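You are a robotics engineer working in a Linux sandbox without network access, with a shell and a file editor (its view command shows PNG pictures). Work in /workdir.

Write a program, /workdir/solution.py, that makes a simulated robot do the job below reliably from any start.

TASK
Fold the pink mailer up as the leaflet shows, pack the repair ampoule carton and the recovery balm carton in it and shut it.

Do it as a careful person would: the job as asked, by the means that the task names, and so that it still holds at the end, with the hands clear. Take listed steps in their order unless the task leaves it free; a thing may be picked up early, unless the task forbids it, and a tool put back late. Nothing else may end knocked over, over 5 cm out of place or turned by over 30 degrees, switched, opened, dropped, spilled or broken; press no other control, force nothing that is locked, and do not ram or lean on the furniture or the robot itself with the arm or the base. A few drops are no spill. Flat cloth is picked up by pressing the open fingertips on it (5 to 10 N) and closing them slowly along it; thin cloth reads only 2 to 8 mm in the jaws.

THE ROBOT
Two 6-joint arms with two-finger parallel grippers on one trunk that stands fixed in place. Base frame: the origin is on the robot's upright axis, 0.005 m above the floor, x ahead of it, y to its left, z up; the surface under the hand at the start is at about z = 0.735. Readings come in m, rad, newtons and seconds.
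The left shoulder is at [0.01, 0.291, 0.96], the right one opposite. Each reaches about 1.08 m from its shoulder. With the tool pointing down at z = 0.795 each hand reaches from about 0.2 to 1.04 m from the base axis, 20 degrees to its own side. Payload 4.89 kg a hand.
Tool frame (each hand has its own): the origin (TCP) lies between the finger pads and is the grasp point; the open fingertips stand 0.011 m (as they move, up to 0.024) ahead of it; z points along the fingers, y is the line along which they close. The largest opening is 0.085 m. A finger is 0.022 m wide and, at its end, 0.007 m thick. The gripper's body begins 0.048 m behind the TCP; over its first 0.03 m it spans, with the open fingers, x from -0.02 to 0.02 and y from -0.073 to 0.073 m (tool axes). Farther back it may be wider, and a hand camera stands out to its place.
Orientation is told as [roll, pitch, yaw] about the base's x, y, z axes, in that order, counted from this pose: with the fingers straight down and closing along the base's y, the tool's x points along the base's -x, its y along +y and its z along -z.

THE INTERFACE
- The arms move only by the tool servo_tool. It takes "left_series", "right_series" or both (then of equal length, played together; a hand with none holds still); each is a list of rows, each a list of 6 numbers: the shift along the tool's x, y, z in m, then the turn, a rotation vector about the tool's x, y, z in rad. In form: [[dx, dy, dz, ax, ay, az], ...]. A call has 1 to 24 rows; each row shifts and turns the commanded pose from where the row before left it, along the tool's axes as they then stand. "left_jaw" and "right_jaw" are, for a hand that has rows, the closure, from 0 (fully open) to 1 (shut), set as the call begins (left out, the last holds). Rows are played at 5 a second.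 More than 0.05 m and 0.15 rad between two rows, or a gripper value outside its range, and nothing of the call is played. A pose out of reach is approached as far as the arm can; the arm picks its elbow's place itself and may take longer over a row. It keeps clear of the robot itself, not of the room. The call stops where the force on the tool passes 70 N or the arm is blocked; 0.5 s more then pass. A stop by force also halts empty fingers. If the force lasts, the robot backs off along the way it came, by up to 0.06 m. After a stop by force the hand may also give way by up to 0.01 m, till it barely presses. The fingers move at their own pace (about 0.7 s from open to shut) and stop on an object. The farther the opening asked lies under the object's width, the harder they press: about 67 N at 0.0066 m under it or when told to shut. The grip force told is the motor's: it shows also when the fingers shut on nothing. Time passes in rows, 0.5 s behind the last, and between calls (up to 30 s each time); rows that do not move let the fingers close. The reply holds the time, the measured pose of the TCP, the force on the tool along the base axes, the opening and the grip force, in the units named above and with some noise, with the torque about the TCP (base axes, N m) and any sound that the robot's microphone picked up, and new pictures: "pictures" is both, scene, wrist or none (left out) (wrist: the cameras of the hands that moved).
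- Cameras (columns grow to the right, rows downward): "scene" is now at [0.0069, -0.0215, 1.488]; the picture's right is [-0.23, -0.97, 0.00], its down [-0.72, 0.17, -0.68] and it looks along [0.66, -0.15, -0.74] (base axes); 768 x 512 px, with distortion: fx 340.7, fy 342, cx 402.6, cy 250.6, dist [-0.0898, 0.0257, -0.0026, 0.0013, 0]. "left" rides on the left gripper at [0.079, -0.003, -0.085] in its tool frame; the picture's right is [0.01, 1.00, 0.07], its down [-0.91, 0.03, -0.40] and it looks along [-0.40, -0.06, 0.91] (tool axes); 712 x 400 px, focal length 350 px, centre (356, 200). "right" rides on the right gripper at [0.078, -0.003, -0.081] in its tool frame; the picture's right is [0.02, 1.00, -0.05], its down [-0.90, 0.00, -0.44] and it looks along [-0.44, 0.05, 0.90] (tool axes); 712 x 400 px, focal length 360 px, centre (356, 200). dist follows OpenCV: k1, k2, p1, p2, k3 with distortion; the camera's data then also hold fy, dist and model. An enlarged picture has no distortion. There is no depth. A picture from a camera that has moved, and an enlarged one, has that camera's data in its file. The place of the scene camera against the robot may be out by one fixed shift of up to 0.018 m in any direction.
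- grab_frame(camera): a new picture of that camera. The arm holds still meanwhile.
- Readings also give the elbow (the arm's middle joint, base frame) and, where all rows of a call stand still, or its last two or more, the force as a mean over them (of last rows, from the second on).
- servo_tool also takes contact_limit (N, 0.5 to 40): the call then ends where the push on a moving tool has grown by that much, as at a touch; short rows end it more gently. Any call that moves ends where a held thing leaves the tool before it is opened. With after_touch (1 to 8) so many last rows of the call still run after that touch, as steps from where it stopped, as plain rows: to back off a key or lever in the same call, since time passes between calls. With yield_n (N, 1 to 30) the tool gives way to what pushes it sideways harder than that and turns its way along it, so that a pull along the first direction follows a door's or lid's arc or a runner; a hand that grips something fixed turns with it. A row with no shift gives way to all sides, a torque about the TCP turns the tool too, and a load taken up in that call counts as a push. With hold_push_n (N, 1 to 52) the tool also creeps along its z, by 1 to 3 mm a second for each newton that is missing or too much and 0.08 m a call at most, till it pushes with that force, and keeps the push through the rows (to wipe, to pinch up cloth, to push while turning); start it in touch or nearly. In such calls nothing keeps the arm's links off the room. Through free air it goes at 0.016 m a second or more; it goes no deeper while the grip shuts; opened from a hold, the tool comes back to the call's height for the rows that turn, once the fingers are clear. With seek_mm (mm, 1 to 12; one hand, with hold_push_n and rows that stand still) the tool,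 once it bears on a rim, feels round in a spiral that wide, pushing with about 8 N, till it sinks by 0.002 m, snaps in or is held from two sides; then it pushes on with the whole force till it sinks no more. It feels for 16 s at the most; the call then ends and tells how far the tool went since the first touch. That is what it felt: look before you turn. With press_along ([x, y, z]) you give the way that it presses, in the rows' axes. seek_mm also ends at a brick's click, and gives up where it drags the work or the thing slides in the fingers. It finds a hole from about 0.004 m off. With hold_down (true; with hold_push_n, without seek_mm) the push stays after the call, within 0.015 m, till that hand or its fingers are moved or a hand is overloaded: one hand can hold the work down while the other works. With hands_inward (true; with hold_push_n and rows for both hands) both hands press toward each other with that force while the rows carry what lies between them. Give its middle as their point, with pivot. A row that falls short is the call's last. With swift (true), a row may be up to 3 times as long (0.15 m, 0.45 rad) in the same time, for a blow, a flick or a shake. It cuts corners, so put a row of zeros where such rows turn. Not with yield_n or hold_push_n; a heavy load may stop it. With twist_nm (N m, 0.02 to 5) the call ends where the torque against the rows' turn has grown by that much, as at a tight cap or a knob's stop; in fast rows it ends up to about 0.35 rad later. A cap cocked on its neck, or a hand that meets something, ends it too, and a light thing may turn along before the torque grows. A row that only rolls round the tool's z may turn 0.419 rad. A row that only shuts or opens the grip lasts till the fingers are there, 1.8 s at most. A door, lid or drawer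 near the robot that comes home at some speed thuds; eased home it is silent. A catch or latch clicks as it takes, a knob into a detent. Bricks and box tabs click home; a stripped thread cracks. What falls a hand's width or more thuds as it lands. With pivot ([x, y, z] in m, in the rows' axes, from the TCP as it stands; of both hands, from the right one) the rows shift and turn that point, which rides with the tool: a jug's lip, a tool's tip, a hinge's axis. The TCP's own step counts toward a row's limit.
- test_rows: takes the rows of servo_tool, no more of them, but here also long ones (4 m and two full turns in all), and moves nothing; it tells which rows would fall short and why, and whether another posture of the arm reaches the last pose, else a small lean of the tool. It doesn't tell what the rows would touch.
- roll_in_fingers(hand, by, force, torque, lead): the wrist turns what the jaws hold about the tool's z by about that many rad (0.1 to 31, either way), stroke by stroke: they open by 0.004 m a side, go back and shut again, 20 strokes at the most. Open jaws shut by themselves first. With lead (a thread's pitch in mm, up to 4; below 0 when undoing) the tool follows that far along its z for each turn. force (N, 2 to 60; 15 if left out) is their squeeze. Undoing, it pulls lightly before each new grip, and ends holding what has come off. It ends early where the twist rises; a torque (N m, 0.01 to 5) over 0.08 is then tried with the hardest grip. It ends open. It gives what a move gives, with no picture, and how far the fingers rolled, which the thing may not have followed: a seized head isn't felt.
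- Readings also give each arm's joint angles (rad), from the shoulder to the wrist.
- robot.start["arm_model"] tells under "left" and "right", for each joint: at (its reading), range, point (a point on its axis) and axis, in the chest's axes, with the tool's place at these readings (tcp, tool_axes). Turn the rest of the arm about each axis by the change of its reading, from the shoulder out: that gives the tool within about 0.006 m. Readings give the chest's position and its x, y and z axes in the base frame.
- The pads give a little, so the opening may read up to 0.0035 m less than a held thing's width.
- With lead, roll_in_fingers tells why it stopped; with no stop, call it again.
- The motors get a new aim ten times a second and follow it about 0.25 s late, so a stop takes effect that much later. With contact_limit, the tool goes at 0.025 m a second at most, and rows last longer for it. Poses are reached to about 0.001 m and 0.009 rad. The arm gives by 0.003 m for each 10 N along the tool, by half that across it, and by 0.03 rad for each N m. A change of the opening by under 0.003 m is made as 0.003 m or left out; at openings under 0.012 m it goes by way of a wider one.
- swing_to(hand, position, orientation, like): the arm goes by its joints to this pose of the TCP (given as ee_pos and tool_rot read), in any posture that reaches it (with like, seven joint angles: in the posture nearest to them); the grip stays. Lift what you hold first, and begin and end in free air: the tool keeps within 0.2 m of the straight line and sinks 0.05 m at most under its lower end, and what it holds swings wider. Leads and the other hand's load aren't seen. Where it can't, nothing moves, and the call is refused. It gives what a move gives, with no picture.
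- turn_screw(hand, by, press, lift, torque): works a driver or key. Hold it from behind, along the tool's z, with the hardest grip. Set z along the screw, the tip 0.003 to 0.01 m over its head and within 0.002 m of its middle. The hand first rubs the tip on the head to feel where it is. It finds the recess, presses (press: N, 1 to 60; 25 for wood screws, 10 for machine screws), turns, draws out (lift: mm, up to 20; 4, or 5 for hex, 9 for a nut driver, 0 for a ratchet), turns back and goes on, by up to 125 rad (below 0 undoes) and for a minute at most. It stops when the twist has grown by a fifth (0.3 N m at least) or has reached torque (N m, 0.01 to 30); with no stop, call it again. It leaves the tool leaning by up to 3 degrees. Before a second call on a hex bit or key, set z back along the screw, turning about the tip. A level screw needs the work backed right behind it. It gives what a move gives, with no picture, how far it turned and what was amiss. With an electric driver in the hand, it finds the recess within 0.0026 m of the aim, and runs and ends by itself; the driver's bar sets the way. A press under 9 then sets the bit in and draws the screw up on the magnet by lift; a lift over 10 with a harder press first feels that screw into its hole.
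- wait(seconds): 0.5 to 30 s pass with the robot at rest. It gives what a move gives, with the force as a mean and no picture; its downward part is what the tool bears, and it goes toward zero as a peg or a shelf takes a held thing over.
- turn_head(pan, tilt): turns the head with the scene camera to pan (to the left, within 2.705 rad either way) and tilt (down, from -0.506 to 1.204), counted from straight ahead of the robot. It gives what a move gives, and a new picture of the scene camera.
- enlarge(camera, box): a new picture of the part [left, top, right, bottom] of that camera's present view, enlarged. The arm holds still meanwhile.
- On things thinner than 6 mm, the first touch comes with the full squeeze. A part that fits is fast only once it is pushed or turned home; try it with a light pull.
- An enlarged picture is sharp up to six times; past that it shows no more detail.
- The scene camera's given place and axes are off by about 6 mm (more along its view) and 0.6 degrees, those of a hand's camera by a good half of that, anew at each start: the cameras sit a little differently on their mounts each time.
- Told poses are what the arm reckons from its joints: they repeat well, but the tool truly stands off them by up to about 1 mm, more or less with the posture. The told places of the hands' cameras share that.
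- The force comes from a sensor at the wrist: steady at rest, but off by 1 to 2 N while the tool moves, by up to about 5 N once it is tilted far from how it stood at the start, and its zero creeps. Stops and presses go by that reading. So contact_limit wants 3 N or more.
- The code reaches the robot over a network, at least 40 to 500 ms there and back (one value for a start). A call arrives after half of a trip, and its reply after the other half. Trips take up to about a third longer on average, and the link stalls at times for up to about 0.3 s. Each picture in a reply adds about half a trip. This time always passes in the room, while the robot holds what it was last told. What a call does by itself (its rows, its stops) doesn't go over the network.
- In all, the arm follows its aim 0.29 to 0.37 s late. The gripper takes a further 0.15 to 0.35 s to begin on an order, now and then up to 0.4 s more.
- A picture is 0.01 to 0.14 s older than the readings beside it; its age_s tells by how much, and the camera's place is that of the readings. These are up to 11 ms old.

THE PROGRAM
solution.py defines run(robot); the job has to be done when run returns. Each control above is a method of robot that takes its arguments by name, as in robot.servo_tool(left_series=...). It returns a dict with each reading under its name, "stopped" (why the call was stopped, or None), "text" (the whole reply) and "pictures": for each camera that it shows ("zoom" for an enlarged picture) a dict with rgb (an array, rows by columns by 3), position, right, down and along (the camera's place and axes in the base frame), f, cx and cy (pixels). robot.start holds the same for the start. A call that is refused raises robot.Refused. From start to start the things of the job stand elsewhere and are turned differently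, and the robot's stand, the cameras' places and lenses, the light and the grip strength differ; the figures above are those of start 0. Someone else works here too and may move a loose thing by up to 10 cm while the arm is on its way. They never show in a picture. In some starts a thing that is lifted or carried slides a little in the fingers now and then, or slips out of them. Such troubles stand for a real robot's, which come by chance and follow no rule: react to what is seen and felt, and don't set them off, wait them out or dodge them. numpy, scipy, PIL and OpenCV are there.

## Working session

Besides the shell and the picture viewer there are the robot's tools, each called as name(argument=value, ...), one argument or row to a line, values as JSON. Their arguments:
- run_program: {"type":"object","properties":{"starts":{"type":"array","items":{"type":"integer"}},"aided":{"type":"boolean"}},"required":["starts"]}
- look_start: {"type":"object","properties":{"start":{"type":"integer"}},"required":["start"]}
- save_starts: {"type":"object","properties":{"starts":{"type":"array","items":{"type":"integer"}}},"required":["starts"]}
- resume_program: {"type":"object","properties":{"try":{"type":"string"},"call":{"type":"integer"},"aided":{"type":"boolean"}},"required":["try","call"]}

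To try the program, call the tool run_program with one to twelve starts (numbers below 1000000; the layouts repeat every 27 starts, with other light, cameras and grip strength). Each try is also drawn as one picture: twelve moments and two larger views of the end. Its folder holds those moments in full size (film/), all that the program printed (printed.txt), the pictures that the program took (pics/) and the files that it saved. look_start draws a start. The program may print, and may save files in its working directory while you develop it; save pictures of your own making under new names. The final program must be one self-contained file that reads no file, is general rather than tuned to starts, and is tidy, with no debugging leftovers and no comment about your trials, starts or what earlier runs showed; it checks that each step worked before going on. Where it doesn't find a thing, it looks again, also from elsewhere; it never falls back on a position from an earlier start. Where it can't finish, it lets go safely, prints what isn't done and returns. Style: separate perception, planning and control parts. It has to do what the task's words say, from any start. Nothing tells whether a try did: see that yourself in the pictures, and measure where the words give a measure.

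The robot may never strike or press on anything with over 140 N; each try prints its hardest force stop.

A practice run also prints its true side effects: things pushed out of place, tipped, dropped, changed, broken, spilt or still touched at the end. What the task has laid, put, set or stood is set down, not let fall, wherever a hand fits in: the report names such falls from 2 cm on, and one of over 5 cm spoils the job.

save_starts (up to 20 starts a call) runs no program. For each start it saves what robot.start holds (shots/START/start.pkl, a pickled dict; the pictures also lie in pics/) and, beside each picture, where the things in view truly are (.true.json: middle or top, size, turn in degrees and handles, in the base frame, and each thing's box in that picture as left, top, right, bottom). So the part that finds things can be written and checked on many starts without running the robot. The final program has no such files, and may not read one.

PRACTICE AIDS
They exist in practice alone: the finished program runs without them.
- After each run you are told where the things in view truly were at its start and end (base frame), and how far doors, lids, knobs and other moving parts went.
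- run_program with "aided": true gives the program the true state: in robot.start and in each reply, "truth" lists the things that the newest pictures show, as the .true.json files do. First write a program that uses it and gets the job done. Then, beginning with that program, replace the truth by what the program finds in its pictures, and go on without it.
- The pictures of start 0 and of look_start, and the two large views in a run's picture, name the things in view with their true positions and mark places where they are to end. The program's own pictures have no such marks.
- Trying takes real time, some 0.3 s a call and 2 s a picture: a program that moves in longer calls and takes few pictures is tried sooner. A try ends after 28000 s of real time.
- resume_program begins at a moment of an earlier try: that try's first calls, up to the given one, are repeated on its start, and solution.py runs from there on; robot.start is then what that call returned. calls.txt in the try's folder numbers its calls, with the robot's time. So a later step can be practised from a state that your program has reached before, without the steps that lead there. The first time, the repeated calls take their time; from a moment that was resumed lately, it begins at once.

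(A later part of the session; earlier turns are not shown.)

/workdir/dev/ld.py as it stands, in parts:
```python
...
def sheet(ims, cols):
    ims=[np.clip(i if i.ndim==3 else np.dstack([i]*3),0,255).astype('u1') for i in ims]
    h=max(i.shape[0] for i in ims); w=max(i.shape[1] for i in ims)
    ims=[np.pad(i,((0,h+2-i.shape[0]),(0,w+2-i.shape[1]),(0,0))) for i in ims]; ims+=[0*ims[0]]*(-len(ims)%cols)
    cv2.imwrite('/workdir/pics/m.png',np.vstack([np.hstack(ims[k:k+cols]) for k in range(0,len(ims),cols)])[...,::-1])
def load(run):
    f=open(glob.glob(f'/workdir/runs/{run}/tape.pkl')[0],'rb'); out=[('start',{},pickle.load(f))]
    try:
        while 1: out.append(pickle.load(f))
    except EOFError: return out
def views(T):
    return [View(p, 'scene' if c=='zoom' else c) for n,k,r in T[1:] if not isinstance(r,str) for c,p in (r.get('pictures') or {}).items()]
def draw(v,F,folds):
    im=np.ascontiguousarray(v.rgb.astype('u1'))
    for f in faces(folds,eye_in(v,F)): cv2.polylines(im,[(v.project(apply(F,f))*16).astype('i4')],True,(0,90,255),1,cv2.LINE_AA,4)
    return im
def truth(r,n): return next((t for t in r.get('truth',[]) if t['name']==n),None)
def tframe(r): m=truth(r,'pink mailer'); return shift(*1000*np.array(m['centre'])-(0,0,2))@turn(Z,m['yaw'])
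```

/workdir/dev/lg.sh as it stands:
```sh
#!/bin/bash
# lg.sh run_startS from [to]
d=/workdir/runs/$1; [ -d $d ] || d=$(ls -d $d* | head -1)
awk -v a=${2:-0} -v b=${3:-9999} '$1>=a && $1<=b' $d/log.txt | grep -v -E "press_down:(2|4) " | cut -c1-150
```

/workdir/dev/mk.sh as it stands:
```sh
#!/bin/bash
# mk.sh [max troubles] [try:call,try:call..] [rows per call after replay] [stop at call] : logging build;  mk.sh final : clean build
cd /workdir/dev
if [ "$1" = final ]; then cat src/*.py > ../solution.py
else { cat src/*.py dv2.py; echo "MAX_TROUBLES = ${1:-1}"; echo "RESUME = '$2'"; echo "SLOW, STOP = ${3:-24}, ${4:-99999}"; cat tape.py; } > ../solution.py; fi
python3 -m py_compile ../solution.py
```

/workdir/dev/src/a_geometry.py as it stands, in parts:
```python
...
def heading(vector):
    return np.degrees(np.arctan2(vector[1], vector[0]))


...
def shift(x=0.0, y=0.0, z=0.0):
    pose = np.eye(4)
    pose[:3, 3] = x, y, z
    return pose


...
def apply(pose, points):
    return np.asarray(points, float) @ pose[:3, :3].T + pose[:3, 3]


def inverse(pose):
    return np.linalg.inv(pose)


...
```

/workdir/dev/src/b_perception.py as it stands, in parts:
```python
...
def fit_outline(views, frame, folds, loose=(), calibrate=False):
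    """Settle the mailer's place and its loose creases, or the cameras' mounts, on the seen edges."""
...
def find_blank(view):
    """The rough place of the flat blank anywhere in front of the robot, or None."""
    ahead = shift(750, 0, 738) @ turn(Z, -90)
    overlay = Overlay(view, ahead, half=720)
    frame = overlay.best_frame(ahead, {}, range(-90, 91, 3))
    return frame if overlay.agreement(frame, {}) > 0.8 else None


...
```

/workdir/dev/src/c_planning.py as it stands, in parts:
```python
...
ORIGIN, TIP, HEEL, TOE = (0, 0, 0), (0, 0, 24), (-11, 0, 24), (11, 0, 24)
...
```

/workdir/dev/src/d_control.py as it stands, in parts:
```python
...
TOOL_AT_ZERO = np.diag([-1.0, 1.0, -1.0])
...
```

```bash
cd /workdir/dev; for r in 064_start29 064_start38 064_start27 064_start28 064_start30 064_start31 064_start32 061_start7 061_start9 061_start10; do echo == $r; ./lg.sh $r 12 30 | grep -E "lide_to|LOOK|survey|TROUB" | cut -c1-100; done; diff old/src_061/c_planning.py src/c_planning.py | head -40; diff old/src_061/e_job.py src/e_job.py | grep -n -i notch
```

```text
== 064_start29
12 survey:20 l0,1,1 w85 r-1,0,0 w85  @-20,-47,1 y0.1 
16 lide_to_edge:11 l0,0,0 w0 r-1,0,1 w0  @-2,-40,1 y1.4 
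17 lide_to_edge:12 l-3,-2,6 w0 r1,1,2 w0  @2,-36,1 y1.2 
18 lide_to_edge:15 l1,3,7 w0 r0,0,0 w0  @-74,-148,1 y7.2 
19 lide_to_edge:16 l0,0,0 w0 r-1,0,0 w0  @-75,-149,1 y7.2 
21 LOOK   @-4,-42,1 y1.3
22 lide_to_edge:11 l-1,0,0 w0 r0,0,0 w0  @-4,-42,1 y1.3 
23 lide_to_edge:12 l-2,-2,7 w0 r0,1,0 w0  @0,-37,1 y1.3 
24 lide_to_edge:15 l1,2,6 w0 r0,0,0 w0  @-6,-57,1 y1.4 
25 lide_to_edge:16 l0,0,0 w0 r0,0,0 w0  @-7,-57,1 y1.5 
27 LOOK   @-4,-42,1 y1.3
28 lide_to_edge:11 l-1,0,0 w0 r0,0,0 w0  @-4,-42,1 y1.3 
29 lide_to_edge:12 l-2,-2,5 w0 r0,0,0 w0  @0,-37,1 y1.3 
30 lide_to_edge:15 l1,2,4 w0 r0,-1,0 w0  @-4,-44,1 y0.8 
== 064_start38
12 survey:20 l1,0,0 w85 r0,0,-1 w85  @-3,-6,0 y0.1 
16 lide_to_edge:11 l0,1,0 w0 r0,0,0 w0  @0,1,0 y0.2 
17 lide_to_edge:12 l-1,1,3 w0 r0,0,0 w0  @0,0,0 y0.2 
18 lide_to_edge:15 l-2,1,3 w0 r0,0,0 w0  @52,-42,0 y-9.4 
19 lide_to_edge:16 l0,0,0 w0 r0,0,-1 w0  @52,-42,0 y-9.3 
21 LOOK   @0,1,0 y0.2
22 lide_to_edge:11 l0,0,0 w0 r0,0,0 w0  @0,1,0 y0.2 
23 lide_to_edge:12 l-1,0,3 w0 r0,-1,0 w0  @0,1,0 y0.2 
24 lide_to_edge:15 l0,0,3 w0 r0,0,0 w0  @-1,0,0 y-0.1 
25 lide_to_edge:16 l0,0,-1 w0 r0,0,0 w0  @-1,0,0 y-0.1 
27 LOOK   @0,1,0 y0.2
28 lide_to_edge:11 l0,0,0 w0 r0,0,1 w0  @0,1,0 y0.2 
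29 lide_to_edge:12 l-1,1,2 w0 r0,0,0 w0  @0,1,0 y0.3 
30 lide_to_edge:15 l0,0,3 w0 r0,0,0 w0  @0,0,0 y-0.4 
== 064_start27
12 survey:20 l0,0,0 w85 r0,1,1 w85  @20,2,0 y-0.5 
16 lide_to_edge:11 l0,1,0 w0 r0,0,0 w0  @-1,0,0 y-0.3 
17 lide_to_edge:12 l-1,0,0 w0 r1,1,3 w0  @-1,0,0 y-0.2 
18 lide_to_edge:15 l-1,1,0 w0 r0,3,4 w0  @7,-53,0 y-4.2 
19 lide_to_edge:16 l0,0,0 w0 r0,0,0 w0  @7,-54,0 y-4.2 
21 LOOK   @-1,-1,0 y-0.2
== 064_start28
12 survey:20 l1,0,0 w85 r1,1,0 w85  @-4,-2,0 y-1.6 
16 lide_to_edge:11 l0,0,0 w0 r0,0,1 w0  @0,0,0 y-0.4 
17 lide_to_edge:12 l0,0,0 w0 r0,0,0 w0  @0,0,0 y0.1 
18 lide_to_edge:15 l-1,1,0 w0 r0,0,0 w0  @26,-68,0 y-2.7 
19 lide_to_edge:16 l0,0,0 w0 r-1,0,0 w0  @26,-68,0 y-2.9 
21 LOOK   @-1,0,0 y-0.4
== 064_start30
12 survey:20 l-1,0,0 w85 r1,0,-1 w85  @-12,-9,0 y0.2 
16 lide_to_edge:11 l0,0,0 w0 r0,0,0 w0  @1,0,0 y0.1 
17 lide_to_edge:12 l0,0,0 w0 r1,-1,2 w0  @1,0,0 y0.1 
18 lide_to_edge:15 l-1,0,0 w0 r1,2,3 w0  @18,-78,0 y-34.4 
19 lide_to_edge:16 l-1,0,-1 w0 r0,0,0 w0  @18,-79,0 y-34.3 
21 LOOK   @1,0,0 y0.2
== 064_start31
12 survey:20 l0,0,-1 w85 r1,1,0 w85  @9,4,1 y0.8 
16 lide_to_edge:11 l0,0,-1 w0 r0,0,0 w0  @1,-1,1 y0.3 
17 lide_to_edge:12 l0,0,-1 w0 r0,0,0 w0  @1,0,1 y0.4 
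18 lide_to_edge:15 l0,0,0 w0 r0,0,0 w0  @1,-101,1 y-29.2 
19 lide_to_edge:16 l0,0,-1 w0 r0,0,0 w0  @1,-101,1 y-29.1 
21 LOOK   @1,0,1 y0.3
== 064_start32
12 survey:20 l1,0,1 w85 r0,2,1 w85  @17,-32,0 y0.6 
16 lide_to_edge:11 l0,1,0 w0 r0,1,0 w0  @-1,-1,0 y-0.1 
17 lide_to_edge:12 l0,1,0 w0 r0,0,0 w0  @-1,-1,0 y-0.1 
18 lide_to_edge:15 l-1,0,0 w0 r1,1,0 w0  @-35,-50,0 y-24.7 
19 lide_to_edge:16 l0,0,0 w0 r-1,1,0 w0  @-35,-50,0 y-24.7 
21 LOOK   @-1,-1,0 y-0.2
== 061_start7
12 survey:20 l-1,0,0 w85 r0,0,0 w85  @22,-7,0 y0.7 
16 lide_to_edge:11 l0,1,0 w0 r0,0,0 w0  @0,-1,0 y0.1 
17 lide_to_edge:12 l-1,0,1 w0 r0,0,0 w0  @0,-1,0 y0.1 
18 lide_to_edge:15 l0,0,0 w0 r1,1,0 w0  @-28,-60,0 y24.3 
19 lide_to_edge:16 l-1,0,0 w0 r1,0,0 w0  @-28,-60,0 y24.3 
21 LOOK   @0,-1,0 y0.1
== 061_start9
12 survey:20 l0,0,0 w85 r-1,0,0 w85  @25,5,0 y0.2 
16 lide_to_edge:11 l0,-1,0 w0 r-1,0,0 w0  @-1,0,0 y0.2 
17 lide_to_edge:12 l-2,-2,3 w0 r0,-1,-1 w0  @-1,0,0 y0.2 
18 lide_to_edge:15 l0,0,0 w0 r-1,0,0 w0  @-38,-92,0 y14.3 
19 lide_to_edge:16 l0,0,0 w0 r-2,0,-1 w0  @-38,-92,0 y14.3 
21 LOOK   @-1,0,0 y0.3
== 061_start10
12 survey:20 l0,-1,0 w85 r0,-1,0 w85  @10,-6,0 y0.1 
16 lide_to_edge:11 l0,-1,0 w0 r0,0,0 w0  @1,0,0 y0.1 
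17 lide_to_edge:12 l0,-1,1 w0 r0,-1,0 w0  @1,0,0 y-0.0 
18 lide_to_edge:15 l-1,0,1 w0 r1,-1,0 w0  @-24,-48,0 y-14.7 
19 lide_to_edge:16 l-1,0,0 w0 r0,-1,0 w0  @-24,-48,0 y-14.8 
21 LOOK   @1,0,0 y0.0
180c180
< ROLL_GAP = 48.0
---
> ROLL_GAP = 56.0
182c182,183
< PINCHES = ((29, 24, 0), (26, 15, 0), (20, 15, 1), (14.2, 20, 2), (11.1, 24, -1), (8, 24, -1))
---
> # Opening, height and lean, such that the inner fingertip hardly slides on the wall that it turns.
> PINCHES = ((43, 38, 0), (32, 28, 0), (32, 16, 0), (26, 17, 0), (20, 17, 1), (14.2, 20, 2), (11.1, 24, -1), (8, 24, -1))
185c186
< def over_wall_top(angle):
---
> def over_wall_top(angle, radius=47.0):
187d187
<     radius = np.interp(angle, (0, 60, 110), (47, 42, 34))
201a202,206
> 
> 
> def rocking(gap):
>     """Leaning out, the inner finger takes the load off tabs that stick on the floor."""
>     return arc(partial(astride_side_wall, gap, 20), 0, np.clip(1.5 * gap - 13, 3, 8), 0, step=1.5)
```

```bash
cd /workdir/dev; cat tape.py; cat ld.py; ls ../runs/064_start10 ../runs/064_start10/pics | head -60
```

```text
# ---- dev harness: record replies, replay the first N on a resumed try
import pickle as _pk, sys as _sys, io as _io
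class Tape:
    def __init__(s, robot, src, n):
        s._r = robot; s.Refused = robot.Refused; s._old = []; s.count = 0; s._out = _sys.stdout
        s._f = open('tape.pkl', 'wb'); s.start = robot.start
        if src:
            f = open(f'/workdir/runs/{src}/tape.pkl', 'rb'); s.start = _pk.load(f)
            s._old = [_pk.load(f) for _ in range(n)]; _sys.stdout = _io.StringIO()
        _pk.dump(dict(s.start), s._f)
    def __getattr__(s, name):
        def call(**kw):
            s.count += 1
            if s.count > STOP: raise KeyboardInterrupt
            if s._old:
                nm, k, r = s._old.pop(0)
                same = nm == name and k.keys() == kw.keys() and all(k[a] == kw[a] or (np.shape(k[a]) == np.shape(kw[a]) and not isinstance(k[a], str) and np.allclose(k[a], kw[a], atol=2e-5)) for a in k)
                if not same: print('REPLAY DIFFERS at', s.count, nm, name, file=s._out)
                if not s._old: _sys.stdout = s._out
            else:
                try: r = getattr(s._r, name)(**kw)
                except s.Refused as e: r = str(e)
            _pk.dump((name, kw, r), s._f); s._f.flush()
            if isinstance(r, str): raise s.Refused(r)
            return r
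        return call
_run = run
def run(robot):
    global RESUME
    cands = [c.split(':') for c in RESUME.split(',') if c]; RESUME = ('', 0)
    for t, n in cands:
        when = float(open(f'/workdir/runs/{t}/calls.txt').read().split('\n')[int(n)-1].split()[1])
        if abs(when-robot.start['time_s']) < 0.3: RESUME = (t, int(n))
    assert RESUME[0] or robot.start['time_s'] < 5
    _run(Tape(robot, *RESUME))

_move0 = Arms.move
def move(self, *a, **k):
    global MAX_ROWS
    if self.robot.r.count >= RESUME[1]: MAX_ROWS = SLOW
    return _move0(self, *a, **k)
Arms.move = move
import pickle, json, glob
exec(''.join(open(f).read() for f in sorted(glob.glob('/workdir/dev/src/*.py'))))
np.set_printoptions(suppress=True,precision=2,linewidth=200)
def shot(i):
    s=pickle.load(open(f'/workdir/shots/{i}/start.pkl','rb')); T={}
    for c in ('left','right','scene'): T.update({t['name']:t for t in json.load(open(f'/workdir/shots/{i}/pics/000_{c}.true.json'))['things']})
    m=T['pink mailer']; return s,T,shift(*1000*np.array(m['centre'])-(0,0,2))@turn(Z,m['yaw'])
def sheet(ims, cols):
    ims=[np.clip(i if i.ndim==3 else np.dstack([i]*3),0,255).astype('u1') for i in ims]
    h=max(i.shape[0] for i in ims); w=max(i.shape[1] for i in ims)
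    ims=[np.pad(i,((0,h+2-i.shape[0]),(0,w+2-i.shape[1]),(0,0))) for i in ims]; ims+=[0*ims[0]]*(-len(ims)%cols)
    cv2.imwrite('/workdir/pics/m.png',np.vstack([np.hstack(ims[k:k+cols]) for k in range(0,len(ims),cols)])[...,::-1])
def load(run):
    f=open(glob.glob(f'/workdir/runs/{run}/tape.pkl')[0],'rb'); out=[('start',{},pickle.load(f))]
    try:
        while 1: out.append(pickle.load(f))
    except EOFError: return out
def views(T):
    return [View(p, 'scene' if c=='zoom' else c) for n,k,r in T[1:] if not isinstance(r,str) for c,p in (r.get('pictures') or {}).items()]
def draw(v,F,folds):
    im=np.ascontiguousarray(v.rgb.astype('u1'))
    for f in faces(folds,eye_in(v,F)): cv2.polylines(im,[(v.project(apply(F,f))*16).astype('i4')],True,(0,90,255),1,cv2.LINE_AA,4)
    return im
def truth(r,n): return next((t for t in r.get('truth',[]) if t['name']==n),None)
def tframe(r): m=truth(r,'pink mailer'); return shift(*1000*np.array(m['centre'])-(0,0,2))@turn(Z,m['yaw'])
../runs/064_start10:
calls.txt
film
film.png
log.txt
looks.pkl
pics
printed.txt
solution.py
tape.pkl

../runs/064_start10/pics:
000_left.json
000_left.png
000_right.json
000_right.png
000_scene.json
000_scene.png
001_scene.json
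001_scene.png
009_left.json
009_left.png
010_right.json
010_right.png
012_left.json
012_left.png
013_right.json
013_right.png
016_zoom.json
016_zoom.png
017_left.json
017_left.png
018_right.json
018_right.png
026_zoom.json
026_zoom.png
034_zoom.json
034_zoom.png
042_zoom.json
042_zoom.png
050_zoom.json
050_zoom.png
054_zoom.json
054_zoom.png
055_left.json
055_left.png
056_right.json
056_right.png
064_zoom.json
064_zoom.png
072_zoom.json
072_zoom.png
080_zoom.json
080_zoom.png
088_zoom.json
088_zoom.png
091_zoom.json
091_zoom.png
092_left.json
092_left.png
```

```bash
cd /workdir/dev; cat > nt.py <<'E'
from ld import *
import sys
for run in sys.argv[1:]:
    T=load(run); print('==',run)
    m=truth(T[0][2],'pink mailer'); print({k:v for k,v in m.items() if k in('centre','top','size','yaw')})
    for i in (3,4,16,17,18,22,23,24):
        if i>=len(T): continue
        n,k,r=T[i]
        if n!='servo_tool' or not truth(r,'pink mailer'): continue
        F=tframe(r); o=f'{i} '
        for h in ('left','right'):
            P=shift(*1000*np.array(r[h+'_ee_pos'])); P[:3,:3]=Rotation.from_euler('xyz',r[h+'_tool_rot']).as_matrix()@TOOL_AT_ZERO
            L=inverse(F)@P
            c=apply(L,[(x,y,24) for x in(-11,11) for y in (-6.5,6.5)])
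            o+=f"{h} tip {apply(L,TIP)} lowest {c[:,2].min():.1f} high {c[:,2].max():.1f} f {np.array(r[h+'_force']).round(1)} | "
        print(o)
E
python3 nt.py 064_start10 061_start10 064_start38 064_start27 064_start28 064_start30 064_start31 064_start32
```

```text
Traceback (most recent call last):
  File "/workdir/dev/nt.py", line 1, in <module>
    from ld import *
  File "/workdir/dev/ld.py", line 2, in <module>
    exec(''.join(open(f).read() for f in sorted(glob.glob('/workdir/dev/src/*.py'))))
    ~~~~^^^^^^^^^^^^^^^^^^^^^^^^^^^^^^^^^^^^^^^^^^^^^^^^^^^^^^^^^^^^^^^^^^^^^^^^^^^^^
  File "<string>", line 8, in <module>
  File "/workdir/dev/nt.py", line 4, in <module>
    T=load(run); print('==',run)
      ^^^^
NameError: name 'load' is not defined. Did you mean: 'float'?
```

```bash
cd /workdir/dev; mv nt.py ntc.py; python3 ntc.py 064_start10 061_start10 064_start38 064_start27 064_start28 064_start30 064_start31 064_start32
```

```text
== 064_start10
{'centre': [0.757, -0.015, 0.736], 'size': [0.181, 0.108, 0.003], 'yaw': -84.0}
3 left tip [-125.71    6.44    7.46] lowest 3.7 high 11.2 f [-1.  -0.8  1.6] | right tip [104.36   6.28  37.35] lowest 33.6 high 41.1 f [-1.  -0.4 -0.4] | 
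4 left tip [-125.72    6.34    7.46] lowest 3.7 high 11.2 f [-1.6 -0.6  1.1] | right tip [104.5    6.57   6.95] lowest 3.2 high 10.7 f [-0.7 -0.9  0.6] | 
16 left tip [-149.51   70.36   14.3 ] lowest 14.3 high 14.3 f [-0.5  0.   0.2] | right tip [148.31 -70.79  14.6 ] lowest 14.6 high 14.6 f [-0.1 -0.2  0. ] | 
17 left tip [-144.77   66.2     0.9 ] lowest 0.9 high 0.9 f [-0.2  0.4 -0.1] | right tip [143.42 -66.66   0.7 ] lowest 0.7 high 0.7 f [-0.4  0.1  0.2] | 
18 left tip [-146.37   66.38    0.9 ] lowest 0.9 high 0.9 f [ 0.  -0.1  0.2] | right tip [  88.5  -147.08    0.6 ] lowest 0.6 high 0.6 f [-0.5  0.   0.8] | 
22 left tip [-149.32   69.33   14.4 ] lowest 14.4 high 14.4 f [-0.4  0.2  0. ] | right tip [148.39 -70.22  14.4 ] lowest 14.4 high 14.4 f [ 0.   0.  -0.4] | 
23 left tip [-144.77   65.05    0.7 ] lowest 0.7 high 0.7 f [-0.6  0.   0.2] | right tip [143.92 -65.91   0.4 ] lowest 0.4 high 0.4 f [-0.1 -0.4  0.2] | 
24 left tip [-146.71   66.46    1.1 ] lowest 1.1 high 1.1 f [-0.1  0.   0.1] | right tip [  95.21 -138.94    0.3 ] lowest 0.3 high 0.3 f [0.  0.6 0.1] | 
== 061_start10
{'centre': [0.757, -0.015, 0.736], 'size': [0.181, 0.108, 0.003], 'yaw': -84.0}
3 left tip [-125.33    6.2     7.46] lowest 3.7 high 11.2 f [-1.1 -0.6  1.6] | right tip [104.41   6.08  37.52] lowest 33.8 high 41.3 f [-1.3 -0.3 -0.9] | 
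4 left tip [-125.33    6.25    7.46] lowest 3.7 high 11.3 f [-1.8 -0.3  1. ] | right tip [104.63   6.26   6.92] lowest 3.2 high 10.7 f [-1.  -0.5  0.6] | 
16 left tip [-149.29   70.54   15.3 ] lowest 15.3 high 15.3 f [-0.9  0.   0.5] | right tip [147.67 -71.25  14.9 ] lowest 14.8 high 15.0 f [-0.2  0.3  0.1] | 
17 left tip [-144.84   66.46    0.8 ] lowest 0.8 high 0.8 f [-1.  -0.3  1.4] | right tip [143.35 -66.47   0.6 ] lowest 0.5 high 0.7 f [-1.   0.1  0.2] | 
18 left tip [-144.03   65.06    0.8 ] lowest 0.8 high 0.8 f [0.  1.  0.6] | right tip [143.46 -70.41   0.8 ] lowest 0.8 high 0.8 f [-1.1 -0.9  0.1] | 
22 left tip [-28.41 -99.18  40.08] lowest 30.5 high 49.6 f [-1.3 -1.6  2.4] | right tip [117.55 247.09  42.72] lowest 32.8 high 52.7 f [-2.  -0.9 -2.7] | 
23 left tip [-29.33 -92.74 -26.82] lowest -36.4 high -17.3 f [-0.2 -1.7  4.2] | right tip [117.67 253.53 -14.52] lowest -24.4 high -4.6 f [-1.5 -1.5 -2.1] | 
24 left tip [-29.34 -92.86 -27.17] lowest -36.7 high -17.6 f [-1.  -2.   4.3] | right tip [ 51.3  253.24 -14.22] lowest -24.1 high -4.3 f [-2.  -1.4 -3. ] | 
== 064_start38
{'centre': [0.668, 0.162, 0.75], 'size': [0.181, 0.108, 0.003], 'yaw': -51.0}
3 left tip [-112.5     5.9     7.95] lowest 4.2 high 11.7 f [1.  0.  0.6] | right tip [116.55   5.89  23.66] lowest 19.9 high 27.5 f [ 0.   0.5 -1.1] | 
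4 left tip [-112.56    5.82    7.95] lowest 4.2 high 11.7 f [ 0.8 -0.3  0.6] | right tip [116.96   6.07   6.56] lowest 2.8 high 10.4 f [-0.5  0.4  0.5] | 
16 left tip [-148.75   69.76   14.4 ] lowest 14.4 high 14.4 f [0.2 0.6 0.4] | right tip [147.55 -71.92  15.3 ] lowest 15.3 high 15.3 f [-0.1  0.2  0.1] | 
17 left tip [-143.77   66.42    1.3 ] lowest 1.3 high 1.3 f [0.2 1.1 3.1] | right tip [143.72 -66.68   0.5 ] lowest 0.5 high 0.5 f [ 0.3  0.  -0.2] | 
18 left tip [-145.75   68.56    1.2 ] lowest 1.2 high 1.2 f [-0.4  1.7  3.3] | right tip [  90.53 -142.9     0.7 ] lowest 0.7 high 0.7 f [ 0.  -0.3 -0.2] | 
22 left tip [-147.7    70.33   14.8 ] lowest 14.8 high 14.8 f [0.5 0.1 0.1] | right tip [147.73 -73.56  16.  ] lowest 16.0 high 16.0 f [-0.5 -0.1 -0.2] | 
23 left tip [-143.07   67.59    1.3 ] lowest 1.3 high 1.3 f [-0.2  1.3  2.6] | right tip [142.85 -68.69   1.7 ] lowest 1.7 high 1.7 f [-0.7 -0.1 -0.4] | 
24 left tip [-146.38   68.02    1.3 ] lowest 1.3 high 1.3 f [0.1 0.4 3. ] | right tip [  95.   -139.02    2.  ] lowest 2.0 high 2.0 f [-0.2  0.2 -0.3] | 
== 064_start27
{'centre': [0.665, -0.172, 0.736], 'size': [0.181, 0.108, 0.003], 'yaw': -99.0}
3 left tip [-135.07   -1.79    7.25] lowest 3.5 high 11.0 f [-0.1  0.2  0.9] | right tip [94.43 -1.95 37.72] lowest 34.0 high 41.5 f [ 0.8 -0.5  0.6] | 
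4 left tip [-135.15   -1.9     7.25] lowest 3.5 high 11.0 f [-0.6  0.2  0.9] | right tip [94.35 -2.06  7.32] lowest 3.6 high 11.1 f [0.1 0.1 2.5] | 
16 left tip [-147.03  -69.61   15.6 ] lowest 15.5 high 15.7 f [ 0.6  0.4 -0.1] | right tip [150.29  70.48  14.6 ] lowest 14.5 high 14.7 f [ 0.2 -0.2 -0.2] | 
17 left tip [-143.92  -65.28    1.  ] lowest 1.0 high 1.0 f [-0.2  0.6  0. ] | right tip [145.18  66.7    0.7 ] lowest 0.7 high 0.7 f [ 0.5 -1.5  2.9] | 
18 left tip [-143.7   -69.74    0.7 ] lowest 0.7 high 0.7 f [0.7 0.8 0.1] | right tip [143.55  65.22   0.8 ] lowest 0.8 high 0.8 f [ 2.7 -0.8  3.5] | 
22 left tip [-27.16 -98.82  40.4 ] lowest 30.9 high 49.9 f [-2.4 -1.   0.7] | right tip [121.17 247.05  42.07] lowest 32.1 high 52.0 f [ 0.7 -0.8  2. ] | 
23 left tip [-26.43 -91.96 -27.5 ] lowest -37.0 high -18.0 f [-1.9 -1.2  2.9] | right tip [122.02 252.81 -14.88] lowest -24.8 high -4.9 f [ 0.3 -1.4  2.1] | 
24 left tip [-26.37 -92.09 -27.45] lowest -37.0 high -17.9 f [-2.1 -1.4  2.7] | right tip [ 54.88 252.86 -14.68] lowest -24.6 high -4.7 f [ 0.4 -1.4  2.3] | 
== 064_start28
{'centre': [0.778, 0.111, 0.744], 'size': [0.181, 0.108, 0.003], 'yaw': -73.0}
3 left tip [-110.34    1.59    6.96] lowest 3.2 high 10.7 f [0.3 0.1 1.9] | right tip [119.59   4.37  28.91] lowest 25.2 high 32.6 f [ 0.5 -0.1 -0.4] | 
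4 left tip [-110.55   -1.42    6.96] lowest 3.2 high 10.7 f [ 0.2 -0.2  1.4] | right tip [119.14   5.2    7.21] lowest 3.5 high 10.9 f [ 0.7 -0.2  0.2] | 
16 left tip [-149.27   67.85   15.2 ] lowest 15.2 high 15.2 f [-0.1 -0.1  0.4] | right tip [149.05 -68.74  15.1 ] lowest 15.1 high 15.1 f [0.2 0.3 0.8] | 
17 left tip [-143.54   65.94    0.5 ] lowest 0.5 high 0.5 f [ 0.2  0.  -0.1] | right tip [144.19 -66.65   0.2 ] lowest 0.2 high 0.2 f [0.1 0.2 0.5] | 
18 left tip [-143.48   66.9     0.4 ] lowest 0.3 high 0.5 f [0.6 1.  0.1] | right tip [143.02 -67.82   0.2 ] lowest 0.2 high 0.2 f [-0.3 -0.1  0.4] | 
22 left tip [-119.79  246.96   43.22] lowest 33.3 high 53.1 f [ 1.2 -0.1  1.9] | right tip [ 28.52 -97.35  39.54] lowest 30.0 high 49.1 f [ 0.2  0.5 -1. ] | 
23 left tip [-121.01  252.42  -13.78] lowest -23.7 high -3.9 f [ 0.9 -0.5  2.3] | right tip [ 28.27 -91.49 -27.16] lowest -36.7 high -17.6 f [0.8 1.5 1.1] | 
24 left tip [-53.17 252.97 -14.22] lowest -24.1 high -4.3 f [0.7 0.  1.9] | right tip [ 28.16 -91.72 -27.2 ] lowest -36.7 high -17.7 f [0.3 1.6 1.1] | 
== 064_start30
{'centre': [0.779, 0.139, 0.746], 'size': [0.181, 0.108, 0.003], 'yaw': -48.0}
3 left tip [-103.43    8.47    7.06] lowest 3.3 high 10.9 f [0.1 1.3 1.3] | right tip [126.18   9.04  28.04] lowest 24.7 high 31.4 f [ 0.  -0.8 -0.8] | 
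4 left tip [-103.57    8.33    7.06] lowest 3.3 high 10.9 f [0.  1.2 0.9] | right tip [126.15   8.67   6.14] lowest 2.8 high 9.5 f [ 0.  -1.   0.9] | 
16 left tip [-149.05   70.22   14.9 ] lowest 14.9 high 14.9 f [-0.1 -0.3  0.3] | right tip [148.17 -70.97  14.  ] lowest 14.0 high 14.0 f [ 0.2 -0.1  0. ] | 
17 left tip [-144.78   65.84    0.  ] lowest -0.0 high 0.0 f [ 0.3  0.4 -0.5] | right tip [143.98 -65.77   0.5 ] lowest 0.5 high 0.5 f [-0.2 -1.6  2.2] | 
18 left tip [-143.55   67.48    0.3 ] lowest 0.3 high 0.3 f [-0.4  1.   0.1] | right tip [142.96 -70.52   0.5 ] lowest 0.4 high 0.6 f [1.8 0.3 2.9] | 
22 left tip [-119.33  249.08   43.28] lowest 33.4 high 53.2 f [-0.8  3.2  3.2] | right tip [ 26.3  -98.84  39.2 ] lowest 29.7 high 48.7 f [-1.5 -2.8  1.7] | 
23 left tip [-123.56  253.69  -15.26] lowest -25.2 high -5.4 f [-0.5  3.1  2.8] | right tip [ 28.   -91.11 -28.7 ] lowest -38.2 high -19.2 f [-1.5 -2.7  3.7] | 
24 left tip [-56.46 254.57 -15.31] lowest -25.2 high -5.4 f [-0.5  3.2  2.6] | right tip [ 28.07 -91.43 -29.22] lowest -38.8 high -19.7 f [-1.9 -2.4  3.2] | 
== 064_start31
{'centre': [0.746, 0.05, 0.739], 'size': [0.181, 0.108, 0.003], 'yaw': -59.0}
3 left tip [-123.71   -1.63    7.47] lowest 3.7 high 11.3 f [0.3 0.  0. ] | right tip [105.34  -5.08  35.47] lowest 31.7 high 39.3 f [ 0.7 -0.8 -0.6] | 
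4 left tip [-123.85   -1.66    7.47] lowest 3.7 high 11.3 f [-0.5  0.4 -0.1] | right tip [105.05  -5.95   7.27] lowest 3.5 high 11.1 f [ 0.4 -0.9  0.3] | 
16 left tip [-148.61   72.47   14.7 ] lowest 14.6 high 14.8 f [-0.3 -0.4 -0.7] | right tip [147.51 -70.79  14.2 ] lowest 14.2 high 14.2 f [0.2 0.1 0.3] | 
17 left tip [-143.98   67.14   -0.1 ] lowest -0.2 high -0.0 f [ 0.1 -0.3 -0.6] | right tip [143.84 -67.18  -0.6 ] lowest -0.6 high -0.6 f [ 0.2 -0.3 -0.1] | 
18 left tip [-144.71   66.16   -0.1 ] lowest -0.1 high -0.1 f [-0.2  0.1 -0.5] | right tip [143.84 -65.97  -0.2 ] lowest -0.2 high -0.2 f [ 0.4  0.2 -0.4] | 
22 left tip [-120.6   247.     42.97] lowest 33.0 high 52.9 f [ 1.6  1.5 -2.2] | right tip [ 27.1  -97.48  39.08] lowest 29.5 high 48.6 f [3.7 2.1 1.6] | 
23 left tip [-120.63  252.2   -13.58] lowest -23.5 high -3.7 f [ 1.6  2.3 -1.5] | right tip [ 27.31 -92.38 -27.02] lowest -36.6 high -17.5 f [4.3 1.9 3.9] | 
24 left tip [-53.52 252.03 -13.78] lowest -23.7 high -3.9 f [ 1.5  2.  -1.9] | right tip [ 27.31 -92.5  -26.96] lowest -36.5 high -17.4 f [4.  2.6 3.7] | 
== 064_start32
{'centre': [0.737, -0.131, 0.745], 'size': [0.181, 0.108, 0.003], 'yaw': -77.0}
3 left tip [-130.57   35.05    7.44] lowest 3.7 high 11.2 f [ 0.  -0.6  2. ] | right tip [98.34 30.12 28.62] lowest 24.9 high 32.4 f [ 1.3 -0.2  0.4] | 
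4 left tip [-130.6    34.96    7.44] lowest 3.7 high 11.2 f [-0.2 -0.3  1.6] | right tip [98.31 30.48  7.42] lowest 3.7 high 11.2 f [1.5 0.1 2.1] | 
16 left tip [-147.29   72.29   15.5 ] lowest 15.5 high 15.5 f [0.6 0.1 0.4] | right tip [148.67 -70.93  15.3 ] lowest 15.3 high 15.3 f [0.6 0.5 0.5] | 
17 left tip [-143.23   67.9     0.9 ] lowest 0.9 high 0.9 f [ 0.9 -0.2 -0.3] | right tip [144.19 -67.03   1.  ] lowest 0.9 high 1.1 f [ 0.5 -0.2  0.5] | 
18 left tip [-143.93   66.39    1.1 ] lowest 1.1 high 1.1 f [-0.1  0.5 -0.1] | right tip [143.34 -70.04   0.8 ] lowest 0.8 high 0.8 f [ 1.2 -0.4  0.4] | 
22 left tip [-27.57 -98.15  40.  ] lowest 30.5 high 49.5 f [ 2.2  0.3 -1.8] | right tip [118.5  248.4   43.44] lowest 33.5 high 53.4 f [ 4.7 -0.4  1. ] | 
23 left tip [-27.42 -89.74 -29.3 ] lowest -38.8 high -19.8 f [1.9 0.1 0.8] | right tip [118.71 256.55 -15.93] lowest -25.9 high -6.0 f [4.5 0.6 1.1] | 
24 left tip [-27.47 -89.96 -26.8 ] lowest -36.3 high -17.3 f [1.6 0.  0.8] | right tip [ 51.75 256.6  -13.68] lowest -23.6 high -3.8 f [4.3 0.9 0.1] | 
```

```bash
cd /workdir/dev; ./mk.sh 2 064_start10:17 1 34; sed -n 14,19p ../runs/064_start10/calls.txt | cut -c1-150
```

```text
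14 24.1 s grab_frame
15 24.4 s grab_frame
16 27.1 s servo_tool
17 29.5 s servo_tool
18 33.1 s servo_tool
19 34.4 s servo_tool
```

resume_program(
  try="064_start10",
  call=17,
  aided=true,
)

```text
start 10: the program ran to its end; ended at 50 s after 17 calls; force stops 0; side effects: none; picture: runs/065_start10/film.png
truly, at the start (base frame, m): pink mailer middle [0.757, -0.015, 0.736], turned -84.0 degrees; repair ampoule carton middle [0.885, 0.3, 0.745], turned -120.0 degrees; pink mailer inside top [0.761, -0.015, 0.738], turned -84.0 degrees; recovery balm carton middle [0.8, -0.387, 0.744], turned -98.0 degrees; pink mailer right front ear middle [0.685, -0.135, 0.736], turned to -0.0 degrees (shut 90.0, open 0.0); pink mailer right inner wall middle [0.778, -0.206, 0.736], turned to 0.0 degrees (shut 90.0, open 0.0); pink mailer right wall top middle [0.774, -0.172, 0.736], turned to 0.0 degrees (shut 90.0, open 0.0); pink mailer right outer wall middle [0.77, -0.137, 0.736], turned to -0.0 degrees (shut 90.0, open 0.0); pink mailer left inner wall middle [0.737, 0.175, 0.736], turned to 0.0 degrees (shut 90.0, open 0.0); pink mailer left front ear middle [0.662, 0.087, 0.736], turned to -0.0 degrees (shut 90.0, open 0.0); pink mailer left wall top middle [0.741, 0.141, 0.736], turned to 0.0 degrees (shut 90.0, open 0.0); pink mailer front wall middle [0.673, -0.024, 0.736], turned to 0.0 degrees (shut 90.0, open 0.0); pink mailer left outer wall middle [0.744, 0.107, 0.736], turned to -0.0 degrees (shut 90.0, open 0.0); pink mailer right back ear middle [0.853, -0.117, 0.736], turned to 0.0 degrees (shut 90.0, open 0.0); pink mailer left back ear middle [0.829, 0.104, 0.736], turned to 0.0 degrees (shut 90.0, open 0.0); pink mailer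 back wall middle [0.842, -0.006, 0.736], turned to -0.0 degrees (shut 90.0, open 0.0)
truly, at the end (base frame, m): pink mailer middle [0.745, -0.017, 0.736], turned -83.0 degrees; repair ampoule carton middle [0.885, 0.3, 0.745], turned -120.0 degrees; pink mailer inside top [0.749, -0.016, 0.738], turned -83.0 degrees; recovery balm carton middle [0.8, -0.387, 0.744], turned -98.0 degrees; pink mailer left back ear middle [0.815, 0.104, 0.736], turned to 0.0 degrees (shut 90.0, open 0.0); pink mailer right front ear middle [0.675, -0.138, 0.736], turned to -0.0 degrees (shut 90.0, open 0.0); pink mailer left wall top middle [0.726, 0.139, 0.736], turned to 0.1 degrees (shut 90.0, open 0.0); pink mailer left outer wall middle [0.73, 0.105, 0.736], turned to -0.0 degrees (shut 90.0, open 0.0); pink mailer left inner wall middle [0.721, 0.173, 0.736], turned to -0.0 degrees (shut 90.0, open 0.0); pink mailer front wall middle [0.66, -0.027, 0.736], turned to -0.1 degrees (shut 90.0, open 0.0); pink mailer left lid wing middle [0.901, 0.106, 0.736], turned to 0.0 degrees (shut 90.0, open 0.0); pink mailer right outer wall middle [0.76, -0.139, 0.736], turned to 0.0 degrees (shut 90.0, open 0.0); pink mailer back wall middle [0.83, -0.006, 0.736], turned to 0.0 degrees (shut 90.0, open 0.0); pink mailer left front ear middle [0.648, 0.083, 0.736], turned to 0.0 degrees (shut 90.0, open 0.0); pink mailer right wall top middle [0.764, -0.173, 0.736], turned to 0.0 degrees (shut 90.0, open 0.0); pink mailer right inner wall middle [0.769, -0.207, 0.736], turned to -0.0 degrees (shut 90.0, open 0.0)
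truly, parts that move: pink mailer right front ear turns from 90 (shut) to 0 (open) degrees: -0 at the start, -0.1 to -0 on the way, -0 at the end; pink mailer right inner wall turns from 90 (shut) to 0 (open) degrees: 0 at the start, 0 to 0 on the way, -0 at the end; pink mailer right wall top turns from 90 (shut) to 0 (open) degrees: 0 at the start, 0 to 0 on the way, 0 at the end; pink mailer right outer wall turns from 90 (shut) to 0 (open) degrees: -0 at the start, -0 to -0 on the way, 0 at the end; pink mailer left inner wall turns from 90 (shut) to 0 (open) degrees: 0 at the start, 0 to 0 on the way, -0 at the end; pink mailer left front ear turns from 90 (shut) to 0 (open) degrees: -0 at the start, -0 to -0 on the way, 0 at the end; pink mailer left wall top turns from 90 (shut) to 0 (open) degrees: 0 at the start, 0 to 0.1 on the way, 0.1 at the end; pink mailer front wall turns from 90 (shut) to 0 (open) degrees: 0 at the start, -0.1 to 0 on the way, -0.1 at the end
```

```bash
cd /workdir/dev; cat > ntc.py <<'E'
from ld import *
import sys
run=sys.argv[1]
T=load(run); print('==',run)
for i in range(int(sys.argv[2]),int(sys.argv[3])+1):
    if i>=len(T): continue
    n,k,r=T[i]
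    if n!='servo_tool' or not truth(r,'pink mailer'): continue
    F=tframe(r); o=f'{i} '
    for h in ('left','right'):
        P=shift(*1000*np.array(r[h+'_ee_pos'])); P[:3,:3]=Rotation.from_euler('xyz',r[h+'_tool_rot']).as_matrix()@TOOL_AT_ZERO
        L=inverse(F)@P
        o+=f"{h[0]} {apply(L,TIP).round(1)} f {(F[:3,:3].T@r[h+'_force']).round(1)} | "
    print(o,F[:2,3],heading(F[:,0]).round())
E
python3 ntc.py 065_start10 16 34
```

```text
== 065_start10
16 l [-149.5   70.4   14.3] f [-0.1 -0.5  0.2] | r [148.3 -70.8  14.6] f [ 0.2 -0.1  0. ] |  [757. -15.] -84.0
17 l [-144.8   66.2    0.9] f [-0.4 -0.2 -0.1] | r [143.4 -66.7   0.7] f [-0.1 -0.4  0.2] |  [757. -15.] -84.0
18 l [-143.    67.3    0.9] f [-0.8  0.2 -0.1] | r [142.7 -70.5   1. ] f [0.1 0.5 0.6] |  [755. -13.] -84.0
19 l [-143.1   66.7    1. ] f [-1.6 -0.2  0.5] | r [142.4 -72.    1. ] f [ 0.8 -0.3  0.7] |  [752. -12.] -85.0
20 l [-143.5   66.9    1.1] f [-1.3  0.6  0.5] | r [139.6 -76.2   3.1] f [1.7 1.2 4.8] |  [751. -12.] -85.0
21 l [-143.9   66.1    1. ] f [-0.5  1.1 -0.4] | r [137.1 -81.9   3. ] f [1.5 3.9 6.5] |  [751. -12.] -85.0
22 l [-144.3   66.2    0.9] f [-1.1  0.7 -0.3] | r [134.  -86.7   3. ] f [1.9 3.8 5.1] |  [750. -12.] -85.0
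23 l [-144.7   65.5    0.8] f [-1.4  0.5  0.4] | r [130.4 -93.3   3.2] f [1.9 3.4 5.1] |  [750. -12.] -85.0
24 l [-143.2   68.3    1.2] f [-2.   0.5  0.4] | r [ 125.  -101.5    3.3] f [1.5 3.4 5.8] |  [749. -12.] -84.0
25 l [-144.4   67.2    1. ] f [-2.3  2.   0. ] | r [ 121.  -107.3    3.1] f [2.  2.8 6.4] |  [749. -13.] -84.0
26 l [-143.9   67.3    1. ] f [-2.6  1.9  0.1] | r [ 117.4 -111.9    3.1] f [2.2 3.6 4.9] |  [748. -13.] -84.0
27 l [-144.4   67.1    1. ] f [-2.5  2.5 -0.1] | r [ 114.2 -117.4    3. ] f [1.8 3.2 4.8] |  [747. -13.] -84.0
28 l [-145.    65.9    0.9] f [-2.3  1.9  0.2] | r [ 109.6 -123.1    3.1] f [2.2 3.9 5.8] |  [747. -14.] -84.0
29 l [-144.7   68.2    0.7] f [-0.5 -0.5  1. ] | r [ 101.2 -131.7    0.2] f [-0.1  0.2  0.6] |  [746. -16.] -83.0
30 l [-146.2   67.5    1. ] f [-0.4  0.2  0.2] | r [  96.2 -137.4    0.3] f [-0.6  0.4  0.4] |  [746. -17.] -83.0
31 l [-146.2   67.5    1.1] f [-0.4  0.   0. ] | r [  93.  -142.4    0.4] f [ 0.2 -0.3  0.3] |  [745. -17.] -83.0
32 l [-146.3   67.4   15.1] f [ 0.1 -0.1 -0.1] | r [  92.3 -142.1   15. ] f [-0.3 -0.3  0.4] |  [745. -17.] -83.0
33 l [-145.2   67.1   30. ] f [-0.3  0.1 -0.1] | r [  92.2 -142.    30.6] f [-0.2 -0.7 -0.2] |  [745. -17.] -83.0
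34 l [-145.7   67.4   72.2] f [ 0.5 -0.4 -0.2] | r [  92.3 -142.7   72.9] f [ 0.1 -0.3 -0.5] |  [745. -17.] -83.0
```

```bash
cd /workdir/dev; cat > sv.py <<'E'
from ld import *
import sys
run=sys.argv[1]
T=load(run); vs=views(T[:16]); F=tframe(T[0][2])
F0=find_blank(vs[0]); D=inverse(F)@F0; print('blank err',D[:3,3],heading(D[:,0]))
F0[2,3]=F[2,3]
fit=fit_outline(vs[1:6],F0,{},calibrate=True); D=inverse(F)@fit.frame; print('fit err',D[:3,3],heading(D[:,0]),fit.misfit,fit.mounts)
sheet([draw(vs[0],F0,{})]+[draw(v,fit.frame,{}) for v in vs[1:6]],2)
E
python3 sv.py 064_start29
```

```text
blank err [ 19.94  46.69 -10.  ] -3.459827390385351e-16
fit err [ 2.73 39.95  0.  ] -1.2395326043790997 0.2831481958348009 {'left': array([-0.44, -2.39, -1.22,  0.45,  0.05, -0.21]), 'right': array([-0.36, -0.28, -4.98,  0.23,  0.01, -0.47]), 'scene': array([-17.12, -14.37,  31.5 ,  -0.57,   0.2 ,   0.6 ])}
```

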